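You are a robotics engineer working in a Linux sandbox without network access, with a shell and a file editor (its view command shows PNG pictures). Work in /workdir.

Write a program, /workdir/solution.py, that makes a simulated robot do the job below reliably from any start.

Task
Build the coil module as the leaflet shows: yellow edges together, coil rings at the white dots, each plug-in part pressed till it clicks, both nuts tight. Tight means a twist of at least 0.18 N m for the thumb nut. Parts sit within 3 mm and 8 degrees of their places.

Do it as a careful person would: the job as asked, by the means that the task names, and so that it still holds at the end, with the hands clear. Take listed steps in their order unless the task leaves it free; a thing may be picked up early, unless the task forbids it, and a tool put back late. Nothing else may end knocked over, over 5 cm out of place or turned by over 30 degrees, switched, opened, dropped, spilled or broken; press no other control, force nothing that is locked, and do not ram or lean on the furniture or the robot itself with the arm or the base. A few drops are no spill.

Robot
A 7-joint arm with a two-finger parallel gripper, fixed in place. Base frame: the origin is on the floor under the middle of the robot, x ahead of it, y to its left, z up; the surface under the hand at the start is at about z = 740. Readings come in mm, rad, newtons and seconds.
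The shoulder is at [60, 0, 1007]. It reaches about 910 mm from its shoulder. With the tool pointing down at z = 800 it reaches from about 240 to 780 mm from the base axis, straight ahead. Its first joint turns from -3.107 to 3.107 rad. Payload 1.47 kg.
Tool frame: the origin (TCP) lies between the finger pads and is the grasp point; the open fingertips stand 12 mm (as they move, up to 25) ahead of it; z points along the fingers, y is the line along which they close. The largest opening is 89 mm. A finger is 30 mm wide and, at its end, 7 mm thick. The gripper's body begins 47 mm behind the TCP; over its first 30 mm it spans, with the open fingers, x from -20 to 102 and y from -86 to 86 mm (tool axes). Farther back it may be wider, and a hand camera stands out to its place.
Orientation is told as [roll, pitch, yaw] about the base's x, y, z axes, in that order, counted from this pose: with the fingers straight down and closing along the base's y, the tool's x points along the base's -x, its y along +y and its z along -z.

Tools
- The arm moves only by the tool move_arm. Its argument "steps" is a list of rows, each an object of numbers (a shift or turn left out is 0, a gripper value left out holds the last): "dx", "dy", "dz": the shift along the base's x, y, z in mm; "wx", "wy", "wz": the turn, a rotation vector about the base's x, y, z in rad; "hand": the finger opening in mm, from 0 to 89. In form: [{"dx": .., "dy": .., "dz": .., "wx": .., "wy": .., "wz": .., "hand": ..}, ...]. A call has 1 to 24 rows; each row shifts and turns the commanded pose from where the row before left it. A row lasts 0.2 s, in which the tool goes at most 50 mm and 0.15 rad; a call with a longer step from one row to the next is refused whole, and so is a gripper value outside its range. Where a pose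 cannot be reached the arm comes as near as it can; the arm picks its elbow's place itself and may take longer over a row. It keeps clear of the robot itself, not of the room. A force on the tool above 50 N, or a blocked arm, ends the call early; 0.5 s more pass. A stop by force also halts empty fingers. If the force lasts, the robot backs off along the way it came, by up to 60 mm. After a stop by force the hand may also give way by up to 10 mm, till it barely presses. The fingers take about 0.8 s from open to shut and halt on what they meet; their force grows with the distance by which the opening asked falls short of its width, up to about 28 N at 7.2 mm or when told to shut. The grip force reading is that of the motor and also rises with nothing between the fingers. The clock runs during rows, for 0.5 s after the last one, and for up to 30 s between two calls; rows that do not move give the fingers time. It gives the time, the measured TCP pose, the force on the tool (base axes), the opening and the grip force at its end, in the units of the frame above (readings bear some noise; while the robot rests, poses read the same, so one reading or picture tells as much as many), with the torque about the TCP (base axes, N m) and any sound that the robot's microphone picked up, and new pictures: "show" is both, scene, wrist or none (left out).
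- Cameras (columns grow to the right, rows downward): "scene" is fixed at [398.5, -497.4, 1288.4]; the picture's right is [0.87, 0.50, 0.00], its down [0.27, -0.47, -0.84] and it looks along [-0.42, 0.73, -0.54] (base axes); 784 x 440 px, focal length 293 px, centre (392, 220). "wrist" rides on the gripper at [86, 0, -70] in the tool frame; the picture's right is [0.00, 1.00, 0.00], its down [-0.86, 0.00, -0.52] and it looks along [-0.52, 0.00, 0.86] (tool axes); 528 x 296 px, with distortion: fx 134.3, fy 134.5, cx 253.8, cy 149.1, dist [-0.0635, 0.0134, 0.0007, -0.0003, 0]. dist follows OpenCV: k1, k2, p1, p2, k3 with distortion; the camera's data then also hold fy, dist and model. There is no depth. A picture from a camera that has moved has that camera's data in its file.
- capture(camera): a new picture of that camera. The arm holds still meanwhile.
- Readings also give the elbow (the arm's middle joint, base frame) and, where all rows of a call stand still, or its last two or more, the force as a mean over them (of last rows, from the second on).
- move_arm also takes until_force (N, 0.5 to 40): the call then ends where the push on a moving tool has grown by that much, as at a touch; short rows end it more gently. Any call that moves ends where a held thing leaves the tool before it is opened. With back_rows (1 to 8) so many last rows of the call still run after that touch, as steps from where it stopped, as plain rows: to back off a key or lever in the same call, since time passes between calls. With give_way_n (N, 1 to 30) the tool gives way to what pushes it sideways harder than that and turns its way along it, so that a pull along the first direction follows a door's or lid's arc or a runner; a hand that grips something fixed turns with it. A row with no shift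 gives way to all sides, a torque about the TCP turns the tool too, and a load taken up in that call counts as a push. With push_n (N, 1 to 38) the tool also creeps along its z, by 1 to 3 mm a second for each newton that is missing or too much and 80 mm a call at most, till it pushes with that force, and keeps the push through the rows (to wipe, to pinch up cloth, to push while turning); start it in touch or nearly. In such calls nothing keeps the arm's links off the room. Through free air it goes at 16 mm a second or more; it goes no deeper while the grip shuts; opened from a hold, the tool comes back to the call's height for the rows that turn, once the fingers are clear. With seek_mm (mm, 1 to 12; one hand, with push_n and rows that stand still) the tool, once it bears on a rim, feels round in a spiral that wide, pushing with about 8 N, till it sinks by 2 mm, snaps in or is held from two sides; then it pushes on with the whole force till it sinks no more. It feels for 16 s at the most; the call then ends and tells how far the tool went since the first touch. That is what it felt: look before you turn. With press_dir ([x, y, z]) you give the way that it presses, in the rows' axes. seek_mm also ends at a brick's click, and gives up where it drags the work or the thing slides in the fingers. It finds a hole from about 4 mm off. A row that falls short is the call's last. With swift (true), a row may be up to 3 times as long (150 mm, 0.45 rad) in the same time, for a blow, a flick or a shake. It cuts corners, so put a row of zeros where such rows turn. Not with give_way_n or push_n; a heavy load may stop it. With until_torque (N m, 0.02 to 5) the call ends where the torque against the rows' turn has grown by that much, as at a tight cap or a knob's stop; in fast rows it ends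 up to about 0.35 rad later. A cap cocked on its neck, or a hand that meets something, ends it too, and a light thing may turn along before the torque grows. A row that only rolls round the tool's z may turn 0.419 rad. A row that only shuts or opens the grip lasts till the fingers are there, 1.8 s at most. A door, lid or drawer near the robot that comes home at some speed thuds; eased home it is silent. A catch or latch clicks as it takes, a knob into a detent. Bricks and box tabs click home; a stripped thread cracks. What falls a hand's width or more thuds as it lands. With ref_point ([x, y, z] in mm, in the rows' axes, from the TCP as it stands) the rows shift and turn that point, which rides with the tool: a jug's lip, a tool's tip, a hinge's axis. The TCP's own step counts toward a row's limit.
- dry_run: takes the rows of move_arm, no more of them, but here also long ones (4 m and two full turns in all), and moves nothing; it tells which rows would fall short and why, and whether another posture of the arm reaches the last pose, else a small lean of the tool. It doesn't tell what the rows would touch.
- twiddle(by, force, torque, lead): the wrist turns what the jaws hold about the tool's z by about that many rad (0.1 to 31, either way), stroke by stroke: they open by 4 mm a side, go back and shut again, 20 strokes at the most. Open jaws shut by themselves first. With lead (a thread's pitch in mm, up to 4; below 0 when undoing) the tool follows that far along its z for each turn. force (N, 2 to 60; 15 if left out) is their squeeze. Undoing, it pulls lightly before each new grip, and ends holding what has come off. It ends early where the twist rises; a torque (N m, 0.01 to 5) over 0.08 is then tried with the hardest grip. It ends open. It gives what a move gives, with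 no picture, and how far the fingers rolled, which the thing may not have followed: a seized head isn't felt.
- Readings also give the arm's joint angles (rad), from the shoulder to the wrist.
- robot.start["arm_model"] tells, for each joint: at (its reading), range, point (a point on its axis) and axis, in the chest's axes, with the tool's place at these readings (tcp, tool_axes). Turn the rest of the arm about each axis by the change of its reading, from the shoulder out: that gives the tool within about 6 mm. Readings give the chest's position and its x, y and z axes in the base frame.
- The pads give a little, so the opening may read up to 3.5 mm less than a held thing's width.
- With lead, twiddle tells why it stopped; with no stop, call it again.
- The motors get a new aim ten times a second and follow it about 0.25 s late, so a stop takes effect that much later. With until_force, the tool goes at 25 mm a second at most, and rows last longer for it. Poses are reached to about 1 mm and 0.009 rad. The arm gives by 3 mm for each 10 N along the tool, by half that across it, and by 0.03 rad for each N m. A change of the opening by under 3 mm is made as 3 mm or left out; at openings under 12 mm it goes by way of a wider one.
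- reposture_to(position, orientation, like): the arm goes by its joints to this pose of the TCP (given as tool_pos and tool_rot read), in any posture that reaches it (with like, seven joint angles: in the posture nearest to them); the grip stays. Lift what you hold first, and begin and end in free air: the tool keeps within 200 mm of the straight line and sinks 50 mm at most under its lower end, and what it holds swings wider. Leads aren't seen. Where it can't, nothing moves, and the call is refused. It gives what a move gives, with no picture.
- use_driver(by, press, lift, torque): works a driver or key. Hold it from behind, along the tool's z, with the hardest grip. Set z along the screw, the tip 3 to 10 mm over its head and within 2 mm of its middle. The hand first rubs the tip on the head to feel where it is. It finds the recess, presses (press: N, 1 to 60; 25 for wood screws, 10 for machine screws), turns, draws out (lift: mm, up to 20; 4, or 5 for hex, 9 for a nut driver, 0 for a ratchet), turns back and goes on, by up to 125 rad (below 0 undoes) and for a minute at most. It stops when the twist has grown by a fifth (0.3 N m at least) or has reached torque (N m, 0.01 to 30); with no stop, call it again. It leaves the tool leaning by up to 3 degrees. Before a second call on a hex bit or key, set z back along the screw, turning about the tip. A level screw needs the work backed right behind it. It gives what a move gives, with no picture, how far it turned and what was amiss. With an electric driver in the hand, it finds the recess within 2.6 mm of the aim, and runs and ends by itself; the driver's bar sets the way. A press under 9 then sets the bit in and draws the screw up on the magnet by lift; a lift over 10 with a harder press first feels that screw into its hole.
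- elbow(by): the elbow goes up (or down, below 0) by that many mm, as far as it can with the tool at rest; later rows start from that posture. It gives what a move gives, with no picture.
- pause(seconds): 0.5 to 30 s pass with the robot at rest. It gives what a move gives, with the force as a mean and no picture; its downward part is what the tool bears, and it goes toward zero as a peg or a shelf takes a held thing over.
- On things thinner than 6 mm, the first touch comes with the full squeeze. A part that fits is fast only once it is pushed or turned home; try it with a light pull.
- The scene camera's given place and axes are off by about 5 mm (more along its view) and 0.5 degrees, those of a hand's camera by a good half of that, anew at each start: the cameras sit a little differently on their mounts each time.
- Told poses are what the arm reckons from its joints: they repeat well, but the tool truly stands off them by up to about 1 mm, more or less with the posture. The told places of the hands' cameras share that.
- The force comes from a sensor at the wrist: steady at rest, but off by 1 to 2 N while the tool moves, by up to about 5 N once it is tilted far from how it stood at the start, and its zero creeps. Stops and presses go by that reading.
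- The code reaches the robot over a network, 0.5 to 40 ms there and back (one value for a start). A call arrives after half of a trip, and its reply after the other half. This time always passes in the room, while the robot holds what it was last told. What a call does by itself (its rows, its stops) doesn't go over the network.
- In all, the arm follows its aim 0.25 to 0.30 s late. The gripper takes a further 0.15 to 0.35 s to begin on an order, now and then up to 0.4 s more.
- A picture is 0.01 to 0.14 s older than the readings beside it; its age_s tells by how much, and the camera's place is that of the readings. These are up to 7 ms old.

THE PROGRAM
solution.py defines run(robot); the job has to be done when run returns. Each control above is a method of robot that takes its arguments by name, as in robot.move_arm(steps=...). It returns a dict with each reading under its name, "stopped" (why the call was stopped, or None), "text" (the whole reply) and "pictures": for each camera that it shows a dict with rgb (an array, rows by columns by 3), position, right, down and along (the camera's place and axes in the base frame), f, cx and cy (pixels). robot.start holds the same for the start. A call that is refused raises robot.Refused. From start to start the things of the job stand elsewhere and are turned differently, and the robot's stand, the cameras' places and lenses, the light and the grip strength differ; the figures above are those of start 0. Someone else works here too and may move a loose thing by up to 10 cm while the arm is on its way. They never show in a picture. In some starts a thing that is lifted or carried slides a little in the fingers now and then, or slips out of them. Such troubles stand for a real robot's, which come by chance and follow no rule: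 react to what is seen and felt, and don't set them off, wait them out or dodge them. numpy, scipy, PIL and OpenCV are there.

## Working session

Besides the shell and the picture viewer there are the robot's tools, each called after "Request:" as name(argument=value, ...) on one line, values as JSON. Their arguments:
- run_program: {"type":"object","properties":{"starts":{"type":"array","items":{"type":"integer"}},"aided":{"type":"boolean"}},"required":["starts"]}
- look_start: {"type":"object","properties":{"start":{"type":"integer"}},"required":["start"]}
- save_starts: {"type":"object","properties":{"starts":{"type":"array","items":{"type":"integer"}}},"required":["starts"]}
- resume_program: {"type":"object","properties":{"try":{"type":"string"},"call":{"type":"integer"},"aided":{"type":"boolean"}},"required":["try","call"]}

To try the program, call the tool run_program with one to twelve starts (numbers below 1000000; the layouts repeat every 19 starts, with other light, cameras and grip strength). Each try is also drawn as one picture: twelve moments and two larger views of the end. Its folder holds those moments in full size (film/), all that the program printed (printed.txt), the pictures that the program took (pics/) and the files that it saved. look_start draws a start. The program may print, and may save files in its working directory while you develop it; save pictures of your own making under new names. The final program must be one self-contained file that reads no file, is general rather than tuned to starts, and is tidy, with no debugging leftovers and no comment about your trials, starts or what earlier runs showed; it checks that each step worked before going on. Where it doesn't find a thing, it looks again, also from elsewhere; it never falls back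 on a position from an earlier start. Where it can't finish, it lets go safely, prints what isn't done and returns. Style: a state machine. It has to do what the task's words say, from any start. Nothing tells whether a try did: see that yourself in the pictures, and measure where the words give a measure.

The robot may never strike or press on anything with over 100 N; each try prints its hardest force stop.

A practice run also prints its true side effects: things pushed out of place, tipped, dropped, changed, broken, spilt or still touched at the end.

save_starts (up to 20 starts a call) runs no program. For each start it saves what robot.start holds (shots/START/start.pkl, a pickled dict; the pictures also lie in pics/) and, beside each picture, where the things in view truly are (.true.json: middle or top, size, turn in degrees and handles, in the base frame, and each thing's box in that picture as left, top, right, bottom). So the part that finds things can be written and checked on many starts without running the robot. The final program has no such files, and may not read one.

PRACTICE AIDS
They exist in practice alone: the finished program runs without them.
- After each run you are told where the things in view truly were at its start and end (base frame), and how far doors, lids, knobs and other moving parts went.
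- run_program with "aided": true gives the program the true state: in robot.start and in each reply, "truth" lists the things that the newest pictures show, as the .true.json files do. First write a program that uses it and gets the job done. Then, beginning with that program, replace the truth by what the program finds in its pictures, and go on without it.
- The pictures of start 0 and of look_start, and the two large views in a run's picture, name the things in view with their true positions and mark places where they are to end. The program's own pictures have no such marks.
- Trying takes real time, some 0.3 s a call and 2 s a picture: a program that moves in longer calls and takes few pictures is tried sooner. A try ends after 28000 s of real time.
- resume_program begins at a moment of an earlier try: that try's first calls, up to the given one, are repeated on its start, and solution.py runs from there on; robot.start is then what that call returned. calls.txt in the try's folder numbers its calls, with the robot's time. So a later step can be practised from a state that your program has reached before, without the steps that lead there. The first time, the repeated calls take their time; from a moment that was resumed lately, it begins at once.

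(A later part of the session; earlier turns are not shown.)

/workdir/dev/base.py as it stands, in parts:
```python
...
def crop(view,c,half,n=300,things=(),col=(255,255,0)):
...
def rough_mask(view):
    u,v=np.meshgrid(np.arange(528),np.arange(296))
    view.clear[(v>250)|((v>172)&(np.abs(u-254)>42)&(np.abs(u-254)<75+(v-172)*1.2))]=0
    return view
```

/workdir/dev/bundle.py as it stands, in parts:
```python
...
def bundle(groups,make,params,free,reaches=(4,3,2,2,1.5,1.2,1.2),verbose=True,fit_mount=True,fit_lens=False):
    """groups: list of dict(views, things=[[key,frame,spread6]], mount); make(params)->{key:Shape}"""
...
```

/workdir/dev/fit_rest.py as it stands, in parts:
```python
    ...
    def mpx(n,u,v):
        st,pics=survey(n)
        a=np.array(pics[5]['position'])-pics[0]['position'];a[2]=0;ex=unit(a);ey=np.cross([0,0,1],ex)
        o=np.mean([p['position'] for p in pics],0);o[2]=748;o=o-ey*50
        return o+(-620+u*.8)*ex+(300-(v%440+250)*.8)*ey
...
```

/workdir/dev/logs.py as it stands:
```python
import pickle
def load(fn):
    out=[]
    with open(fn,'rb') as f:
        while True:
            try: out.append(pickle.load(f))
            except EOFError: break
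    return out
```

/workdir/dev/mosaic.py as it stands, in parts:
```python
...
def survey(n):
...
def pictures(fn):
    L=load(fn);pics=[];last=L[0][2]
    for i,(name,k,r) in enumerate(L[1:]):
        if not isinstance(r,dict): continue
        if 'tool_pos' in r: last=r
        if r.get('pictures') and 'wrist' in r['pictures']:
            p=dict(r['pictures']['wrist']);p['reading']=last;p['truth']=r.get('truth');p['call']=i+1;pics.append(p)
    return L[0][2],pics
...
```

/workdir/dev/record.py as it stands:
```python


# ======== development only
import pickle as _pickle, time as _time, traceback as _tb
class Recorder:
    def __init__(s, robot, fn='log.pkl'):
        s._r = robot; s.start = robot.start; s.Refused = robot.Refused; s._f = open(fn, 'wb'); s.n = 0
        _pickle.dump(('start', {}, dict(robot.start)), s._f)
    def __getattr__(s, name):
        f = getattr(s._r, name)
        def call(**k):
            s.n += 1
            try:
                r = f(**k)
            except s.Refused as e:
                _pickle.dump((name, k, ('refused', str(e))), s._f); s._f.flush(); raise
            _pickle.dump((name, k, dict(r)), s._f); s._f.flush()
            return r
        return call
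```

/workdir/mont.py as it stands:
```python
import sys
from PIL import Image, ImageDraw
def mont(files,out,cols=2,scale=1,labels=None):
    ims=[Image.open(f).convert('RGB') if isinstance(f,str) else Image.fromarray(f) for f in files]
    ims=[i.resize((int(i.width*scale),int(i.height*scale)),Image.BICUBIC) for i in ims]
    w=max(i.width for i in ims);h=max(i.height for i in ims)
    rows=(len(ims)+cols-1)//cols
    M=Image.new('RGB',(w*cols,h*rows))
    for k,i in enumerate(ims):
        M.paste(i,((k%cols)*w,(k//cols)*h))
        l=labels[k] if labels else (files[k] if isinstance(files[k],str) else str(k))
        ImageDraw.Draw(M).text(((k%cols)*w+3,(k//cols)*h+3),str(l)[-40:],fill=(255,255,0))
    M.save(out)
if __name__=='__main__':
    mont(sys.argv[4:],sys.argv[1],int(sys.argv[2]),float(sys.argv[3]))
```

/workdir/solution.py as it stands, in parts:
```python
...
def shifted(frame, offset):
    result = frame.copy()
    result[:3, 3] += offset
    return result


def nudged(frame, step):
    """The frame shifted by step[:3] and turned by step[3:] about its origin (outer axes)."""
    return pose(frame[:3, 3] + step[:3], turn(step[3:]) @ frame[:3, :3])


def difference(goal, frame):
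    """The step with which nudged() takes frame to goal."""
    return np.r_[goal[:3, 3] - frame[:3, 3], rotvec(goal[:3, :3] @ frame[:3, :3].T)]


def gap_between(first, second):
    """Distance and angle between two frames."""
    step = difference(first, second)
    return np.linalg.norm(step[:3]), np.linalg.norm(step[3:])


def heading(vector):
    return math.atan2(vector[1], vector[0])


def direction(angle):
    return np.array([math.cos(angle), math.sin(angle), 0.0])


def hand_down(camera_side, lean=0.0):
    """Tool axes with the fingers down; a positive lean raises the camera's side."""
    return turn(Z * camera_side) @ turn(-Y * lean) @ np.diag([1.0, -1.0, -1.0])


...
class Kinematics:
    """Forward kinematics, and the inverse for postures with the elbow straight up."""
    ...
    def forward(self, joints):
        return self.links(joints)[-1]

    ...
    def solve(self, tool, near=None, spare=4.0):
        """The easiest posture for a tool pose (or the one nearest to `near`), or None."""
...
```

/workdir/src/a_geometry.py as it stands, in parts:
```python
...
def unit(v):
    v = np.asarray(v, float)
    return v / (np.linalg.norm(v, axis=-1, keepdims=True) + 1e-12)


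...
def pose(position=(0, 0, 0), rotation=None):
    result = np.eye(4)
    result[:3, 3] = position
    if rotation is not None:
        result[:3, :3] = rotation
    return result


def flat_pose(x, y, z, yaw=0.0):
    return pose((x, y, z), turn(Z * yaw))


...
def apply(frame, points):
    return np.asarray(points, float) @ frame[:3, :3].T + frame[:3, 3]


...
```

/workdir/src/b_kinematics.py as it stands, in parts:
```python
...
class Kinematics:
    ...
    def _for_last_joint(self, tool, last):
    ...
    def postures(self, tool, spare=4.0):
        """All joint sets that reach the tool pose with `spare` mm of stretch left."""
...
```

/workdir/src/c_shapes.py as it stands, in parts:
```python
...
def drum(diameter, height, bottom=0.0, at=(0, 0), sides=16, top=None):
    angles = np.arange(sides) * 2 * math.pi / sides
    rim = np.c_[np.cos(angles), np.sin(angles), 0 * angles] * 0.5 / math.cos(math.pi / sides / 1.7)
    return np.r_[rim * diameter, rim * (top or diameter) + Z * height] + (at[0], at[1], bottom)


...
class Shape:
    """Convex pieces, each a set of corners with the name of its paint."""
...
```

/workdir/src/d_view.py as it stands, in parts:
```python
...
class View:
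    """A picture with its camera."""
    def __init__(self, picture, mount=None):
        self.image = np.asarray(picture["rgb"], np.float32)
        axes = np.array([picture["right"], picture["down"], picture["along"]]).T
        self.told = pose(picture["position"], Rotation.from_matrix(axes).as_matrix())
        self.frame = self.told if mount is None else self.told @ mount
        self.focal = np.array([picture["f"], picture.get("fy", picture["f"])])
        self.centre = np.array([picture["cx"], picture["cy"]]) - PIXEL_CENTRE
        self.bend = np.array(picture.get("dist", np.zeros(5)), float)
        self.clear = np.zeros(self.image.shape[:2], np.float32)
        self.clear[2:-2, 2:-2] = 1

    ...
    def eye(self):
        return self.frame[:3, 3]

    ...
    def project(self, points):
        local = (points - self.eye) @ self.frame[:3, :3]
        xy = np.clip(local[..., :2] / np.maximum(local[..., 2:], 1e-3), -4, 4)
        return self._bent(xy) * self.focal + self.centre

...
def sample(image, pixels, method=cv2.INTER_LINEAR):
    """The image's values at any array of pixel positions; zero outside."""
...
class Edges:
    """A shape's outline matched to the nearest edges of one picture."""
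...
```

View /workdir/v/a.png

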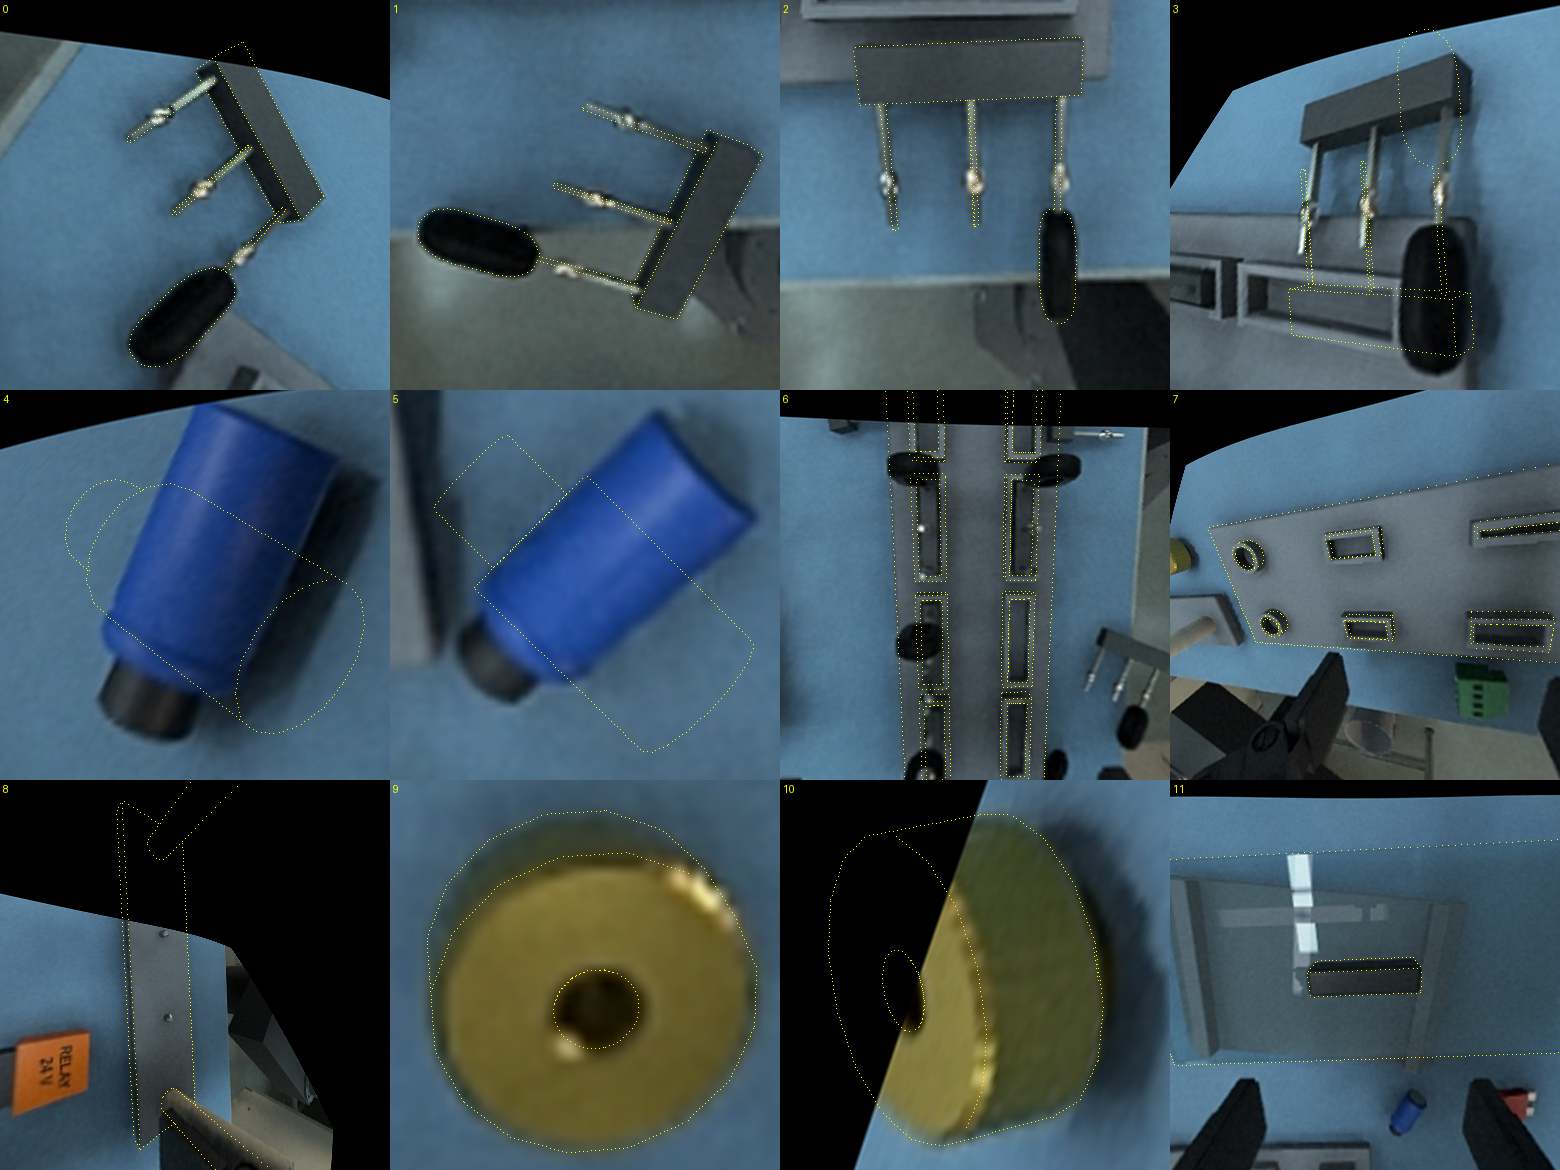

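```bash
cd /workdir && cat > dev/back.py <<'EOF'
from base import *
ims=[]
for n in range(19):
    st,pics=survey(n);V=[rough_mask(View(p)) for p in pics]
    a=np.array(pics[5]['position'])-pics[0]['position'];a[2]=0;ex=unit(a);ey=np.cross(Z,ex)
    o=np.mean([p['position'] for p in pics],0);o[2]=742
    res=2.4;xs=np.arange(-630,630,res);ys=-np.arange(-420,260,res)
    P=o+xs[None,:,None]*ex+ys[:,None,None]*ey
    best=np.full(P.shape[:2],1e9);out=np.zeros(P.shape,np.uint8)
    for v in V:
        uv=v.project(P);d=np.linalg.norm(P-v.eye,axis=-1);m=(sample(v.clear,uv)>.9)&(d<best)
        out[m]=sample(v.image,uv)[m];best[m]=d[m]
    s=(np.array([60,0,0])-o);cv2.putText(out,'%d,%d'%(s@ex,s@ey),(230,275),0,.5,(255,255,255))
    ims.append(out)
mont(ims[:18],'v/a.png',3)
EOF
python dev/back.py
```

```text
(no output)
```

View /workdir/v/a.png

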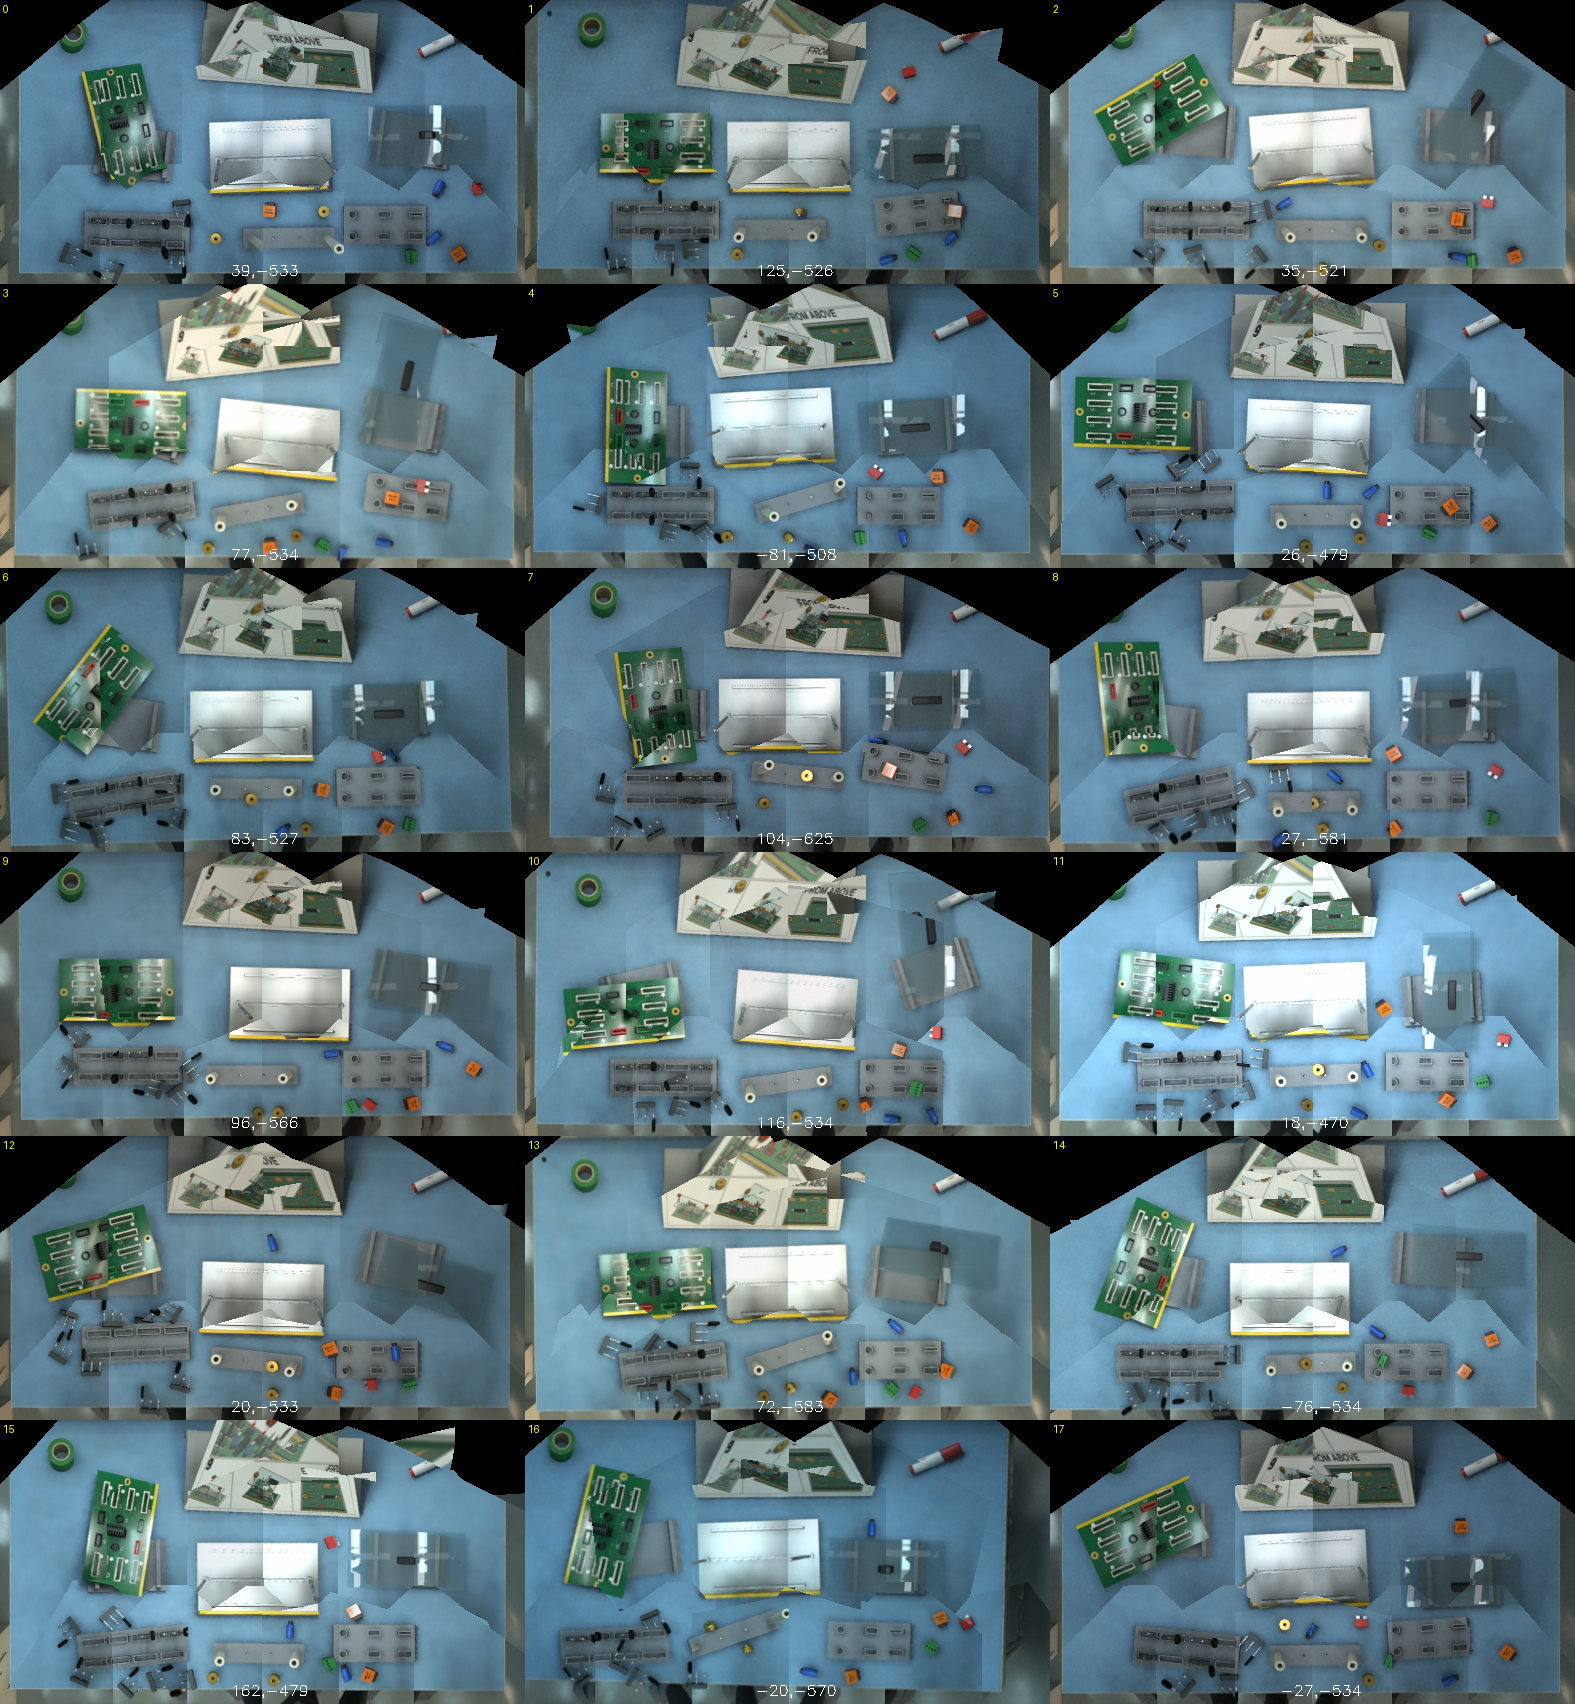

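```bash
cd /workdir && cat > src/e_hand.py <<'EOF'
# ---------------------------------------------------------------- the hand's room

def fingertip(gap):
    """How far the fingertips stand ahead of the TCP."""
    return math.sqrt(55.0 ** 2 - (gap / 2 - 9) ** 2) - 29.5


def hand_boxes(gap, narrowest=None):
    """Lower and upper corners (tool frame) of boxes round the hand while it closes from `gap`."""
    half, inner = gap / 2, (gap if narrowest is None else narrowest) / 2
    near, far = sorted((fingertip(gap), fingertip(2 * inner)))
    finger = [((-15, inner, near - 15), (15, half + 6.5, far)),
              ((-16, inner, near - 27), (16, half + 10, far - 15)),
              ((-16, inner, near - 38), (16, half + 14, far - 27)),
              ((-16, inner, near - 50), (16, half + 23, far - 38)),
              ((-17, inner, near - 62), (17, half + 33, far - 50)),
              ((-17, 0, -95), (17, 54.5 + 0.72 * half, far - 62))]
    finger += [((low[0], -high[1], low[2]), (high[0], -low[1], high[2])) for low, high in finger]
    body = [((-21, -48, -77), (27, 48, -47)), ((-38, -53, -150), (38, 53, -77)),
            ((70, -18, -108), (112, 18, -65)), ((30, -14, -150), (100, 14, -92))]
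    return np.array(finger + body, float).transpose(1, 0, 2)


def box_corners(low, high):
    picks = np.array(list(itertools.product((0, 1), repeat=3)))
    return low[:, None] + picks * (high - low)[:, None]
EOF
python - <<'EOF'
import sys;sys.path.insert(0,'dev')
from base import *
S=pickle.load(open('runs/006_start0/shots.pkl','rb'))
print([(i,s['name'],s.get('gap'),s['rgb'].shape) for i,s in enumerate(S)])
mount=pickle.load(open('dev/big.pkl','rb'))[1][-1]['mount']
ims=[]
for s in S:
    if s['rgb'].shape[0]!=296: continue
    v=View(s,mount);T=pose(s['tool_pos'],s['tool_R'])
    im=cv2.resize(np.clip(255*(v.image/255)**.6,0,255).astype(np.uint8),None,fx=3,fy=3,interpolation=cv2.INTER_CUBIC)
    for c in box_corners(*hand_boxes(s['gap']))[[0,1,2,3,4,5,12]]:
        h=cv2.convexHull(((v.project(apply(T,c))+.5)*3).astype(np.int32))
        cv2.polylines(im,[h],True,(255,255,0))
    ims.append(im[400:,380:1160])
print(len(ims));mont(ims[:4],'v/a.png',2)
EOF
```

```text
[(0, 'side', 88.9, (440, 784, 3)), (1, 'side', 0.0, (440, 784, 3)), (2, 'front', 0.0, (440, 784, 3)), (3, 'closed', 0.0, (296, 528, 3)), (4, 'front', 14.7, (440, 784, 3)), (5, 'h', 14.7, (296, 528, 3)), (6, 'front', 29.9, (440, 784, 3)), (7, 'h', 29.9, (296, 528, 3)), (8, 'front', 49.9, (440, 784, 3)), (9, 'h', 49.9, (296, 528, 3)), (10, 'front', 88.9, (440, 784, 3)), (11, 'h', 88.9, (296, 528, 3))]
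5
```

View /workdir/v/a.png

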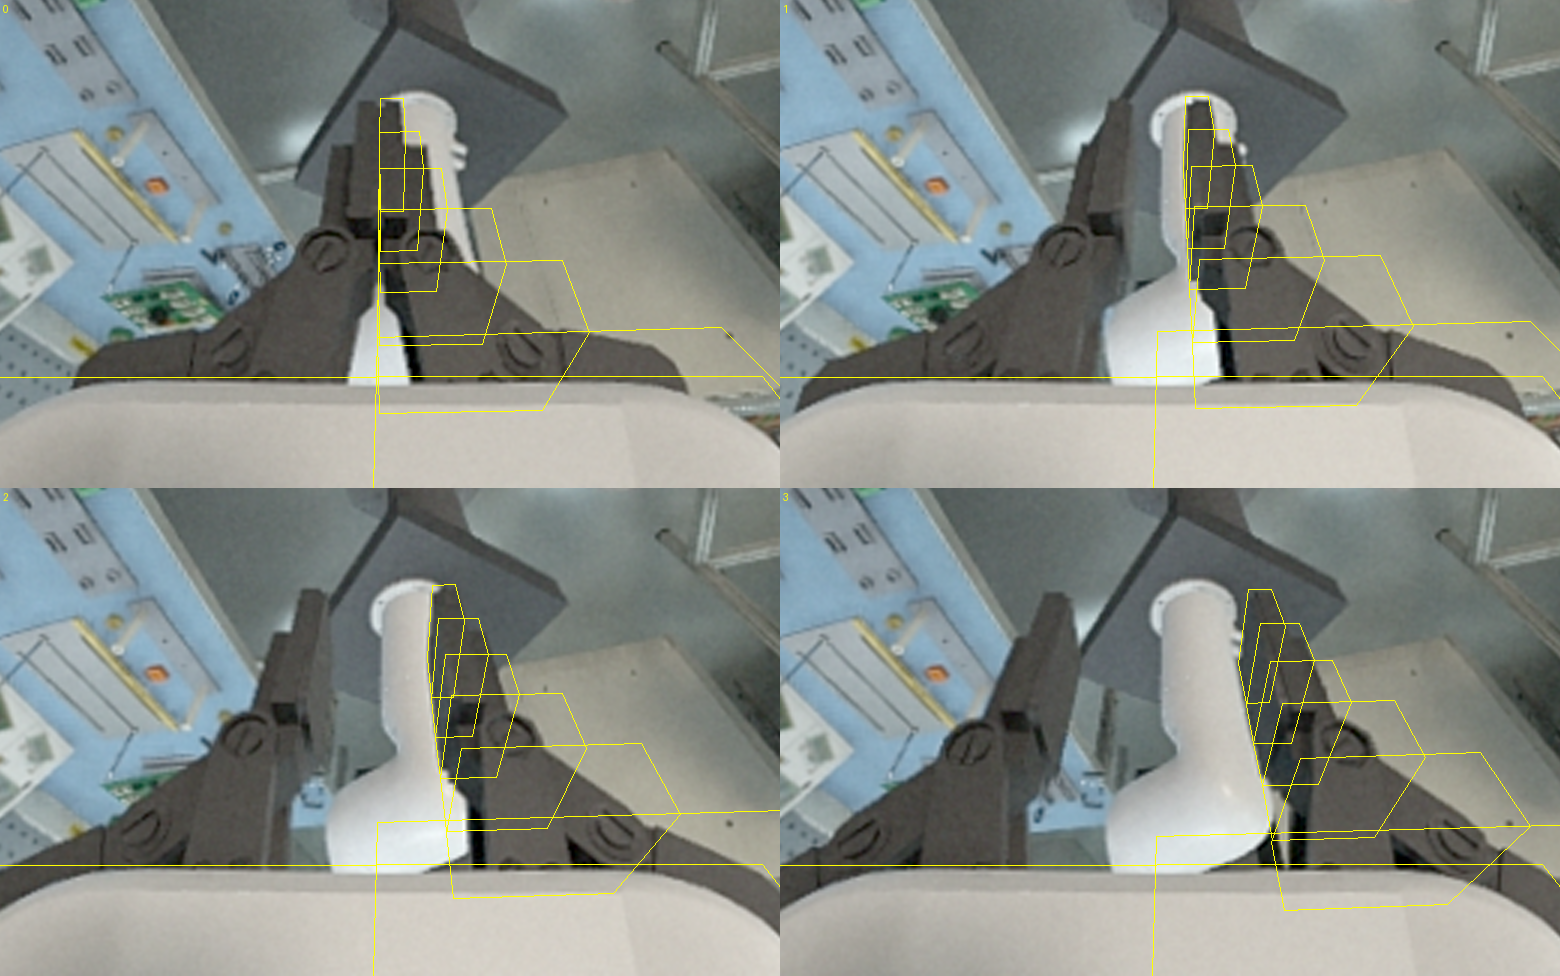

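```bash
cd /workdir && python - <<'EOF'
s=open('src/e_hand.py').read()
s=s.replace("""((-15, inner, near - 15), (15, half + 6.5, far)),
              ((-16, inner, near - 27), (16, half + 10, far - 15)),
              ((-16, inner, near - 38), (16, half + 14, far - 27)),
              ((-16, inner, near - 50), (16, half + 23, far - 38)),
              ((-17, inner, near - 62), (17, half + 33, far - 50)),""","""((-15, inner, near - 14), (15, half + 6.5, far)),
              ((-15, inner, near - 36), (15, half + 12.5, far - 14)),
              ((-16, inner, near - 47), (16, half + 19, far - 36)),
              ((-16, inner, near - 55), (16, half + 26, far - 47)),
              ((-17, inner, near - 62), (17, half + 33, far - 55)),""")
open('src/e_hand.py','w').write(s)
s=open('src/d_view.py').read().replace(" - PIXEL_CENTRE","")
open('src/d_view.py','w').write(s)
EOF
cat > dev/exparm.py <<'EOF'
# ======== experiment arm
np.set_printoptions(precision=2,suppress=True,linewidth=170)
class XArm:
    def __init__(s,robot,mount=None):
        s.robot=robot;s.kin=Kinematics(robot.start) if 'arm_model' in robot.start else None;s.reading=robot.start;s.mount=np.eye(4) if mount is None else mount
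    @property
    def tool(s):
        return pose(s.reading['tool_pos'],Rotation.from_euler('xyz',s.reading['tool_rot']).as_matrix()@np.diag([-1.,1,-1]))
    @property
    def joints(s): return np.array(s.reading['joint angles'])
    @property
    def gap(s): return s.reading['finger_gap']
    def call(s,name,say=False,**k):
        s.reading=getattr(s.robot,name)(**k)
        if say: s.say(say)
        return s.reading
    def say(s,tag=''):
        r=s.reading;extra=[l for l in r['text'].split('\n') if not l.startswith(('time','tool_','contact_f','moment','finger_','joint','elbow','chest'))]
        print(tag,'t%.0f'%r['time'],np.array(r['tool_pos']),'F',np.array(r['contact_force']),'M',np.array(r['moment']),'gap',r['finger_gap'],r['finger_force'],'|',' '.join(extra)[:260])
    def follow(s,poses,hand=None,rest=0,step=48,say=False,**k):
        rows=[];a=s.tool
        for b in poses:
            d=difference(b,a);n=max(1,math.ceil(max(np.linalg.norm(d[:3])/step,np.linalg.norm(d[3:])/.145)))
            rows+=[dict(zip(('dx','dy','dz','wx','wy','wz'),(d/n).tolist())) for _ in range(n)];a=b
        if hand is not None: rows[0]['hand']=hand
        rows+=[{} for _ in range(rest)]
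        for i in range(0,len(rows),24):
            s.call('move_arm',steps=rows[i:i+24],**k)
            if s.reading['stopped']:
                if 'until_force' not in k or say: s.say(say or 'STOP')
                return False
        if say: s.say(say)
        return True
    def go(s,goal,**k): return s.follow([goal],**k)
    def up(s,d,**k): return s.go(shifted(s.tool,Z*d),**k)
    def exact(s,goal,n=3):
        for i in range(n):
            s.go(goal,rest=1);d,a=gap_between(goal,s.tool)
            if d<.25 and a<.002: break
        print('exact',i,difference(goal,s.tool)*[1,1,1,57,57,57])
    def grip(s,g,say=False): s.call('move_arm',steps=[{'hand':g}],say=say)
    def travel(s,goal,**k):
        q1=s.kin.solve(goal);q0=s.joints
        if q1 is None: print('unreachable',goal[:3,3]);raise SystemExit
        n=2
        while True:
            ps=[s.kin.forward(q0+(q1-q0)*t) for t in np.linspace(0,1,n+1)]
            zs=np.linspace(s.tool[2,3],goal[2,3],n+1)
            for p,z in zip(ps,zs): p[2,3]=max(p[2,3],z)
            ds=np.array([gap_between(a,b) for a,b in zip(ps,ps[1:])])
            if ds[:,0].max()<46 and ds[:,1].max()<.14: break
            n+=1
        r=s.follow(ps[1:-1]+[goal],**k)
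        if abs(s.joints[2])>.35 and abs(s.joints[1])>.1 or np.abs(s.joints-q1).max()>.5:
            j=s.joints;t=s.reading['time'];s.call('elbow',by=200);print('elbow',j,'->',s.joints,'want',q1,'dt %.1f'%(s.reading['time']-t))
        return r
    def snap(s):
        v=View(s.robot.capture(camera='wrist')['pictures']['wrist'],s.mount);v.tool=s.tool
        m=np.ones(v.clear.shape,np.uint8)
        for c in box_corners(*hand_boxes(s.gap))[:12]:
            cv2.fillConvexPoly(m,cv2.convexHull(np.round(v.project(apply(s.tool,c[:]))).astype(np.int32)),0) if c[:,2].min()>-90 else None
        m[245:]=0;v.clear*=cv2.erode(m,np.ones((3,3)))
        return v
    def look(s,c,zt,az,lean=0,off=0,hand=None):
        R=hand_down(az,lean);p=np.array(c,float)+direction(az)*off-R@np.array([86,0,-70.]);p[2]=zt
        s.travel(pose(p,R),rest=2,hand=hand);return s.snap()
def polish(shape,f,views,reaches=(5,4,3,2,1.5,1.5,1.2),damp=(.1,.1,.1,300,300,30)):
    for reach in reaches:
        E=[Edges(shape,f,v,reach) for v in views];m=apply(f,shape.middle)
        J=np.concatenate([e.rows(m) for e in E]);w=np.concatenate([e.weights for e in E]);r=np.concatenate([e.misses for e in E])
        x=np.linalg.solve(J.T@(J*w[:,None])+np.diag(damp),J.T@(w*r))*1.2
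        f=nudged(f@pose(shape.middle),x)@pose(-shape.middle)
    return f,w.mean()
FLAT=(.1,.1,1e9,1e12,1e12,30)
def show(f): return '%s yaw %.2f z-axis %s'%(f[:3,3],np.degrees(heading(f[:3,0])),np.round(f[:2,2]*57.3,1))
EOF
cat > dev/build.py <<'EOF'
import sys,glob,os
os.chdir('/workdir')
upto=sys.argv[1];extra=sys.argv[2:]
s='\n\n'.join(open(f).read() for f in sorted(glob.glob('src/*.py')) if os.path.basename(f)[0]<=upto)
for f in extra: s+='\n'+open('dev/'+f).read()
open('solution.py','w').write(s)
compile(s,'solution.py','exec')
EOF
cat > dev/exp1.py <<'EOF'
def run(robot):
    a=XArm(Recorder(robot))
    a.say('start')
    c=np.array([414,403,750.]);az0=heading(c-a.kin.shoulder)
    for d,l in ((0,.25),(1.2,.1),(2.3,.0),(-1.2,.1),(-2.3,0)):
        a.travel(pose((c[0]-20,c[1]-20,900),hand_down(az0+d,l)),rest=2);a.snap()
    for x,d,z in ((-125,-1.57,880),(125,1.57,880),(125,-1.2,885),(-125,1.2,885)):
        s=c+direction(np.radians(-43))*x
        a.look(s,z,az0+d,0,20)
    for d in (0,1.4,-1.4): a.look((206,648,0),870,1.35+d,.3,-20)
    for d in (0,1.4,-1.4): a.look((670,173,0),850,.3+d,.2,-20)
    for d in (0,1.,-1.,2.2,-2.2): a.look((498,79,0),850 if d<0 else 820,.2+d,0,0)
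    a.up(60)
    for d in (0,1.4,-1.4): a.look((316,125,0),850,.45+d,0,0)
    for d in (0,1.4,-1.4): a.look((240,228,0),850,.9+d,0,0)
    for d in (0,1.4,-1.4): a.look((110,490,0),850,1.45+d,0,0)
EOF
python dev/build.py e record.py exparm.py exp1.py
```

```text
(no output)
```

Request:
run_program(starts=[11])

```text
start 11: the program ran to its end; ended at 92 s after 49 calls; force stops 0; side effects: none; picture: runs/012_start11/film.png
truly, at the start (base frame, mm): module chassis middle [414.0, 403.0, 796.0], turned -43.0 degrees; circuit board middle [206.0, 648.0, 776.0], turned -52.0 degrees; spacer sleeve middle [237.0, 323.0, 788.0], turned -43.0 degrees; spacer sleeve middle [369.0, 201.0, 788.0], turned -43.0 degrees; guard cover middle [670.0, 173.0, 767.0], turned 44.0 degrees; plug-in coil middle [-57.0, 477.0, 745.0], turned -43.0 degrees; plug-in coil middle [-1.0, 438.0, 747.0], turned -49.0 degrees; plug-in coil middle [73.0, 395.0, 752.0], turned -103.0 degrees; plug-in coil middle [146.0, 358.0, 750.0], turned -117.0 degrees; plug-in coil middle [37.0, 600.0, 752.0], turned 38.0 degrees; plug-in coil middle [92.0, 521.0, 783.0], turned -43.0 degrees; plug-in coil middle [138.0, 479.0, 783.0], turned -43.0 degrees; plug-in coil middle [229.0, 393.0, 752.0], turned -141.0 degrees; capacitor middle [400.0, 185.0, 749.0], turned -18.0 degrees; capacitor middle [316.0, 125.0, 749.0], turned -70.0 degrees; relay middle [534.0, 264.0, 746.0], turned -12.0 degrees
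truly, at the end (base frame, mm): module chassis middle [414.0, 403.0, 796.0], turned -43.0 degrees; circuit board middle [206.0, 648.0, 776.0], turned -52.0 degrees; spacer sleeve middle [237.0, 323.0, 788.0], turned -43.0 degrees; spacer sleeve middle [369.0, 201.0, 788.0], turned -43.0 degrees; guard cover middle [670.0, 173.0, 767.0], turned 44.0 degrees; plug-in coil middle [-57.0, 477.0, 745.0], turned -43.0 degrees; plug-in coil middle [-1.0, 438.0, 747.0], turned -49.0 degrees; plug-in coil middle [73.0, 395.0, 752.0], turned -103.0 degrees; plug-in coil middle [146.0, 358.0, 750.0], turned -117.0 degrees; plug-in coil middle [37.0, 600.0, 752.0], turned 38.0 degrees; plug-in coil middle [92.0, 521.0, 783.0], turned -43.0 degrees; plug-in coil middle [138.0, 479.0, 783.0], turned -43.0 degrees; plug-in coil middle [229.0, 393.0, 752.0], turned -141.0 degrees; capacitor middle [400.0, 185.0, 749.0], turned -18.0 degrees; capacitor middle [316.0, 125.0, 749.0], turned -70.0 degrees; relay middle [534.0, 264.0, 746.0], turned -12.0 degrees
start t0 [ 406.9  220.7 1059.4] F [0. 0. 0.] M [0. 0. 0.] gap 88.7 0.0 | 
elbow [ 0.77  0.82  0.56  1.28 -0.1   1.13 -1.54] -> [ 0.87  0.78  0.39  1.28  0.04  1.13 -1.61] want [ 1.13  0.75  0.    1.26  0.33  1.16 -1.76] dt 0.9
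elbow [ 0.67  0.3  -0.41  2.11  0.22  0.57 -0.19] -> [ 0.67  0.3  -0.41  2.11  0.22  0.57 -0.19] want [ 0.27  0.27  0.    2.12  0.01  0.55 -0.04] dt 0.8
elbow [ 1.    0.76 -0.71  1.49  0.32  1.04  1.38] -> [ 0.79  0.67 -0.41  1.5   0.06  1.01  1.53] want [ 0.48  0.63  0.    1.5  -0.24  1.02  1.71] dt 1.1
elbow [ 0.99  0.33 -0.71  2.08  0.29  0.83  2.11] -> [ 0.72  0.27 -0.42  2.09  0.15  0.81  2.21] want [ 0.32  0.25  0.    2.09 -0.    0.8   2.32] dt 1.1
unreachable [238.56  87.59 850.  ]
```

```bash
cd /workdir && export OMP_NUM_THREADS=1 && python - <<'EOF'
import sys;sys.path.insert(0,'dev')
from base import *
st,pics=pictures('runs/012_start11/log.pkl');print(len(pics))
K=Kinematics(st);print(K.limits.T,K.upper,K.fore,K.hand)
for r in (260,240,220,200,180,160):
    T=pose(K.shoulder*[1,1,0]+direction(.45)*r+Z*850,hand_down(.45))
    j,mis,sl=K._for_last_joint(T,np.array([0.]));print(r,j,mis,sl,len(K.postures(T)))
mount=pickle.load(open('dev/mount11.pkl','rb'))
V=[View(p,mount) for p in pics]
c=np.array([414,403,750.]);ex=direction(np.radians(-43));ey=np.cross(Z,ex)
ims=[crop(V[5],c-ex*125+Z*95,22,390),crop(V[6],c+ex*125+Z*95,22,390),crop(V[5],c-ex*125+Z*5,22,390),crop(V[7],c+ex*125+Z*5,22,390),crop(V[1],c+ex*130-ey*75,30,390),crop(V[4],c-ex*130-ey*75,30,390),crop(V[2],c+ex*130-ey*75,30,390),crop(V[0],c-ex*130-ey*75,30,390)]
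mont(ims,'v/a.png',4)
EOF
```

```text
20
[[-3.05 -2.02 -3.05 -0.05 -3.05 -1.66 -3.05]
 [ 3.05  2.06  3.05  3.16  3.05  3.11  3.05]] [ 52.43   0.01 293.  ] [-77.56  -0.03 342.5 ] [-76.08  -0.09 246.79]
260 [[ 0.45 -0.57  0.    2.92  0.    0.79  0.  ]] [0.] [444.2] 1
240 [[ 0.45 -0.68  0.    2.98  0.    0.84  0.  ]] [0.] [461.97] 1
220 [[ 0.45 -0.79  0.    3.04 -0.    0.9   0.  ]] [0.] [479.25] 0
200 [[ 0.45 -0.93  0.    3.09 -0.    0.98  0.  ]] [0.] [495.85] 0
180 [[ 0.45 -1.08  0.    3.15  0.    1.08  0.  ]] [0.] [511.55] 0
160 [[ 0.45 -1.27  0.    3.2   0.    1.21  0.  ]] [0.] [526.] 0
```

View /workdir/v/a.png

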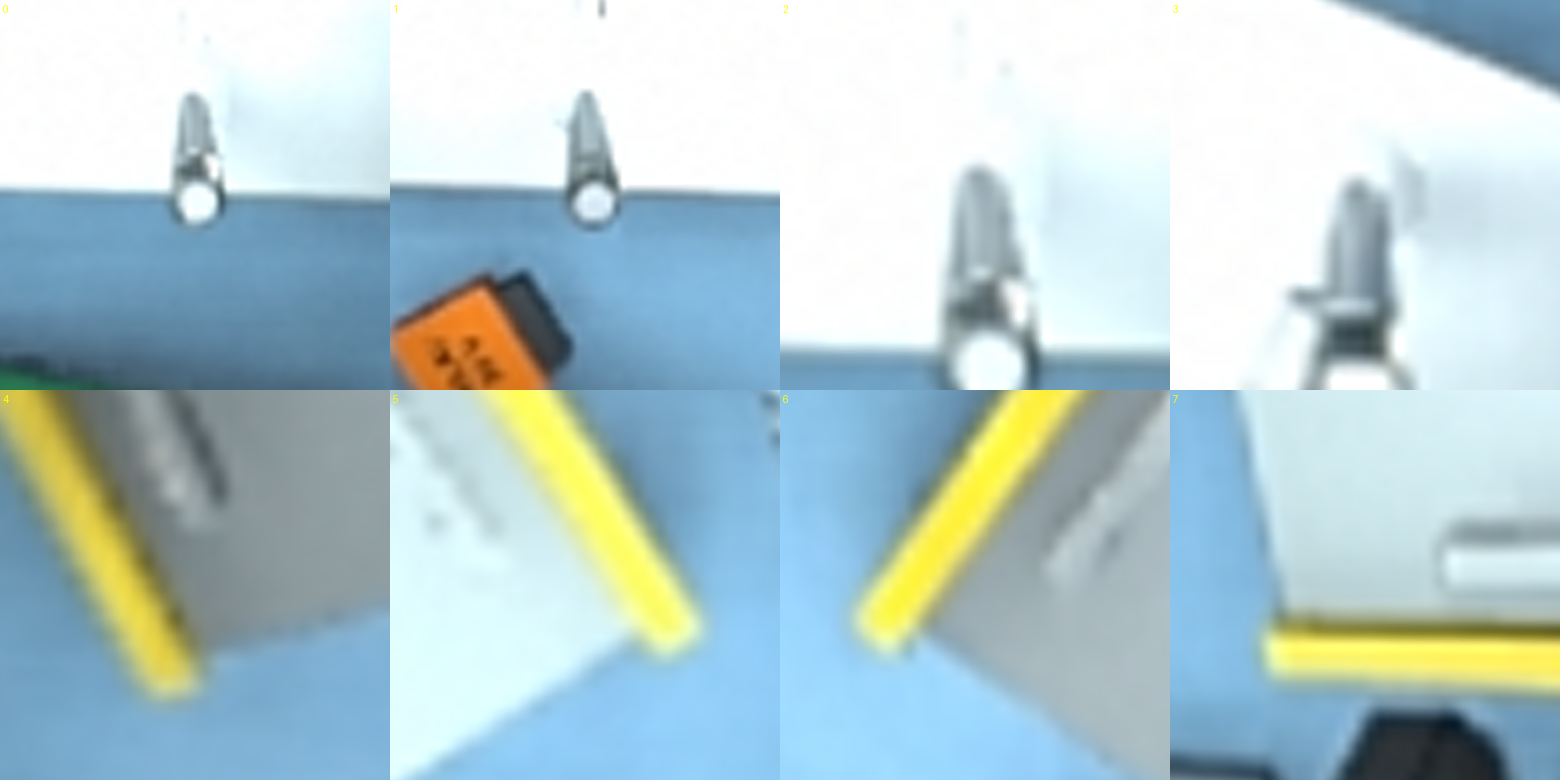

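```bash
cd /workdir && export OMP_NUM_THREADS=1 && cat > dev/fit_ch.py <<'EOF'
from bundle import *
import fit_big,fit_rest
PB=pickle.load(open('dev/big.pkl','rb'))[0]
P=dict(Cw=288,Cb=86,Cf=87,Ch=7,Cs=8,Csh=14,Csw=288,sx=124,sy=0,sd=6,sh=113,cod=14,coh=7,ry=60,rw=8,rl=220,rh=6,Vw=274,Vd=130,Vhw=58,Vhd=13,Vh=26,Vx=124,Vhole=8,
 Tw=196,Td=89,Tx=72,Ty=25,Tad=19,Taid=13,Th=7,Tkw=29,Tkd=14,Tkiw=23,Tkid=8,Tfw=31,Tfd=8,Tfiw=25,Tfid=2.5,Txw=33,Txd=15,Txiw=27,Txid=9.5,Tx2=72,Tx0=0)
def make(p):
    g=type('o',(),p)
    C=[(box((g.Cw,g.Cb+g.Cf-g.Cs,g.Ch),0,(0,(g.Cb-g.Cf+g.Cs)/2)),'m'),(box((g.Csw,g.Cs,g.Csh),0,(0,-g.Cf+g.Cs/2)),'y')]
    for s in(-1,1): C+=[(drum(g.sd,g.sh-g.Ch,g.Ch,(s*g.sx,g.sy),8),'m'),(drum(g.cod,g.coh,g.Ch,(s*g.sx,g.sy),12),'m')]
    for s in (-1,0,1): C+=[(box((g.rl,g.rw,g.rh),g.Ch,(0,g.sy+s*g.ry)),'m')]
    def sock(w,d,h,iw,id_,at): return [(box((w,d,h),10,at),'s'),(box((iw,id_,.05),10+h,at),'s')]
    T=[(box((g.Tw,g.Td,10)),'g')]
    for s in(-1,1): T+=[(drum(g.Tad,g.Th,10,(-g.Tx,s*g.Ty)),'g'),(drum(g.Taid,.05,10+g.Th,(-g.Tx,s*g.Ty)),'g')]+sock(g.Tkw,g.Tkd,g.Th,g.Tkiw,g.Tkid,(g.Tx0,s*g.Ty))
    T+=sock(g.Tfw,g.Tfd,g.Th,g.Tfiw,g.Tfid,(g.Tx2,g.Ty))+sock(g.Txw,g.Txd,g.Th,g.Txiw,g.Txid,(g.Tx2,-g.Ty))
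    return dict(chassis=Shape(*C),tray=Shape(*T),board=BOARD,cover=Shape((box((g.Vw,g.Vd,3)),'c'),(box((g.Vhw,g.Vhd,g.Vh-3),3),'d'),*[(drum(g.Vhole,.05,3,(s*g.Vx,0),8),'c') for s in(-1,1)]))
BOARD=fit_big.make(PB)['board']
mount=pickle.load(open('dev/mount11.pkl','rb'))
st,pics=pictures('runs/012_start11/log.pkl');V=[rough_mask(View(p,mount)) for p in pics]
fl=[9,9,1e-3,1e-5,1e-5,.1]
g=dict(views=V,mount=mount,things=[['chassis',flat_pose(414,403,740,np.radians(-42.5)),fl,V[:9]],['board',flat_pose(206,648,759,np.radians(-52)),[9,9,9,.1,.1,.1],V[9:12]],['cover',flat_pose(670,173,754,np.radians(44)),[9,9,9,.1,.1,.1],V[12:15]],['tray',flat_pose(498,79,740,np.radians(-45)),fl,V[15:]]])
_,gs=pickle.load(open('dev/big.pkl','rb'));g0=gs[-1];V0=g0['views'];g0['things'][1][3]=V0[18:21]+[V0[i] for i in (14,15,28)]
g0['things']+=[['tray',flat_pose(534,114.7,740,np.radians(-45)),fl,V0[21:26]],['cover',flat_pose(758,195.5,759,np.radians(135)),fl,V0[28:31]]]
bundle([g,g0],make,P,[],reaches=(5,4,3,3),fit_mount=False)
bundle([g,g0],make,P,[k for k in P if k not in('Vh',)],reaches=(3,2,2,2,1.5,1.5,1.5,1.2,1.2,1.2))
S=make(P);ims=[]
for gg in (g,g0):
    print(difference(gg['mount'],np.eye(4))*[1,1,1,57,57,57])
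    for k,f,_,vs in gg['things']: print(k,f[:3,3],np.degrees(heading(f[:3,0])),f[:3,2])
t=g['things']
mont([crop(V[0],t[0][1][:3,3],170,780,[(S['chassis'],t[0][1])]),crop(V[15],t[3][1][:3,3],110,780,[(S['tray'],t[3][1])])],'v/a.png',2)
pickle.dump(g['mount'],open('dev/mount11b.pkl','wb'))
EOF
time python dev/fit_ch.py
```

```text
{}
chassis 5907 median miss 0.66 support 0.46
board 6125 median miss 0.29 support 0.83
cover 1056 median miss 0.26 support 0.63
tray 4150 median miss 0.76 support 0.42
{'Cw': 287.86, 'Cb': 85.96, 'Cf': 86.92, 'Ch': 9.84, 'Cs': 7.63, 'Csh': 16.25, 'Csw': 289.56, 'sx': 124.05, 'sy': 0.01, 'sd': 5.68, 'sh': 112.63, 'cod': 14.45, 'coh': 7.36, 'ry': 62.0, 'rw': 5.45, 'rl': 223.35, 'rh': 4.55, 'Vw': 275.85, 'Vd': 130.88, 'Vhw': 58.29, 'Vhd': 13.31, 'Vx': 124.68, 'Vhole': 8.15, 'Tw': 197.27, 'Td': 87.84, 'Tx': 69.8, 'Ty': 24.18, 'Tad': 19.5, 'Taid': 14.1, 'Th': 7.24, 'Tkw': 27.14, 'Tkd': 15.5, 'Tkiw': 21.9, 'Tkid': 10.45, 'Tfw': 29.11, 'Tfd': 9.19, 'Tfiw': 28.92, 'Tfid': -0.03, 'Txw': 30.94, 'Txd': 16.82, 'Txiw': 30.95, 'Txid': 11.44, 'Tx2': 71.16, 'Tx0': 1.33}
chassis 5812 median miss 0.27 support 0.65
board 6122 median miss 0.24 support 0.86
cover 1050 median miss 0.21 support 0.65
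tray 4198 median miss 0.32 support 0.70
[-0.4  -2.59  2.67 -0.09  0.4   0.1 ]
chassis [413.9  403.18 740.  ] -42.70164831883762 [0. 0. 1.]
board [206.56 648.09 759.42] -51.84797071885007 [0.01 0.01 1.  ]
cover [671.23 170.89 753.24] 44.477807865578264 [-0.06  0.06  1.  ]
tray [497.14  79.6  740.  ] -44.86582979632938 [0. 0. 1.]
[ 1.35 -1.15  1.75  0.1  -0.17  0.11]
board [257.61 730.4  756.85] -123.03697034973047 [0.12 0.02 0.99]
chassis [454.56 424.5  740.  ] -43.19400902649552 [0. 0. 1.]
tray [532.8  115.25 740.  ] -44.95257027160338 [-0.  0.  1.]
cover [757.69 195.58 759.  ] 135.23429850674393 [-0.  0.  1.]
real	0m51.854s
user	0m46.144s
sys	0m5.377s
```

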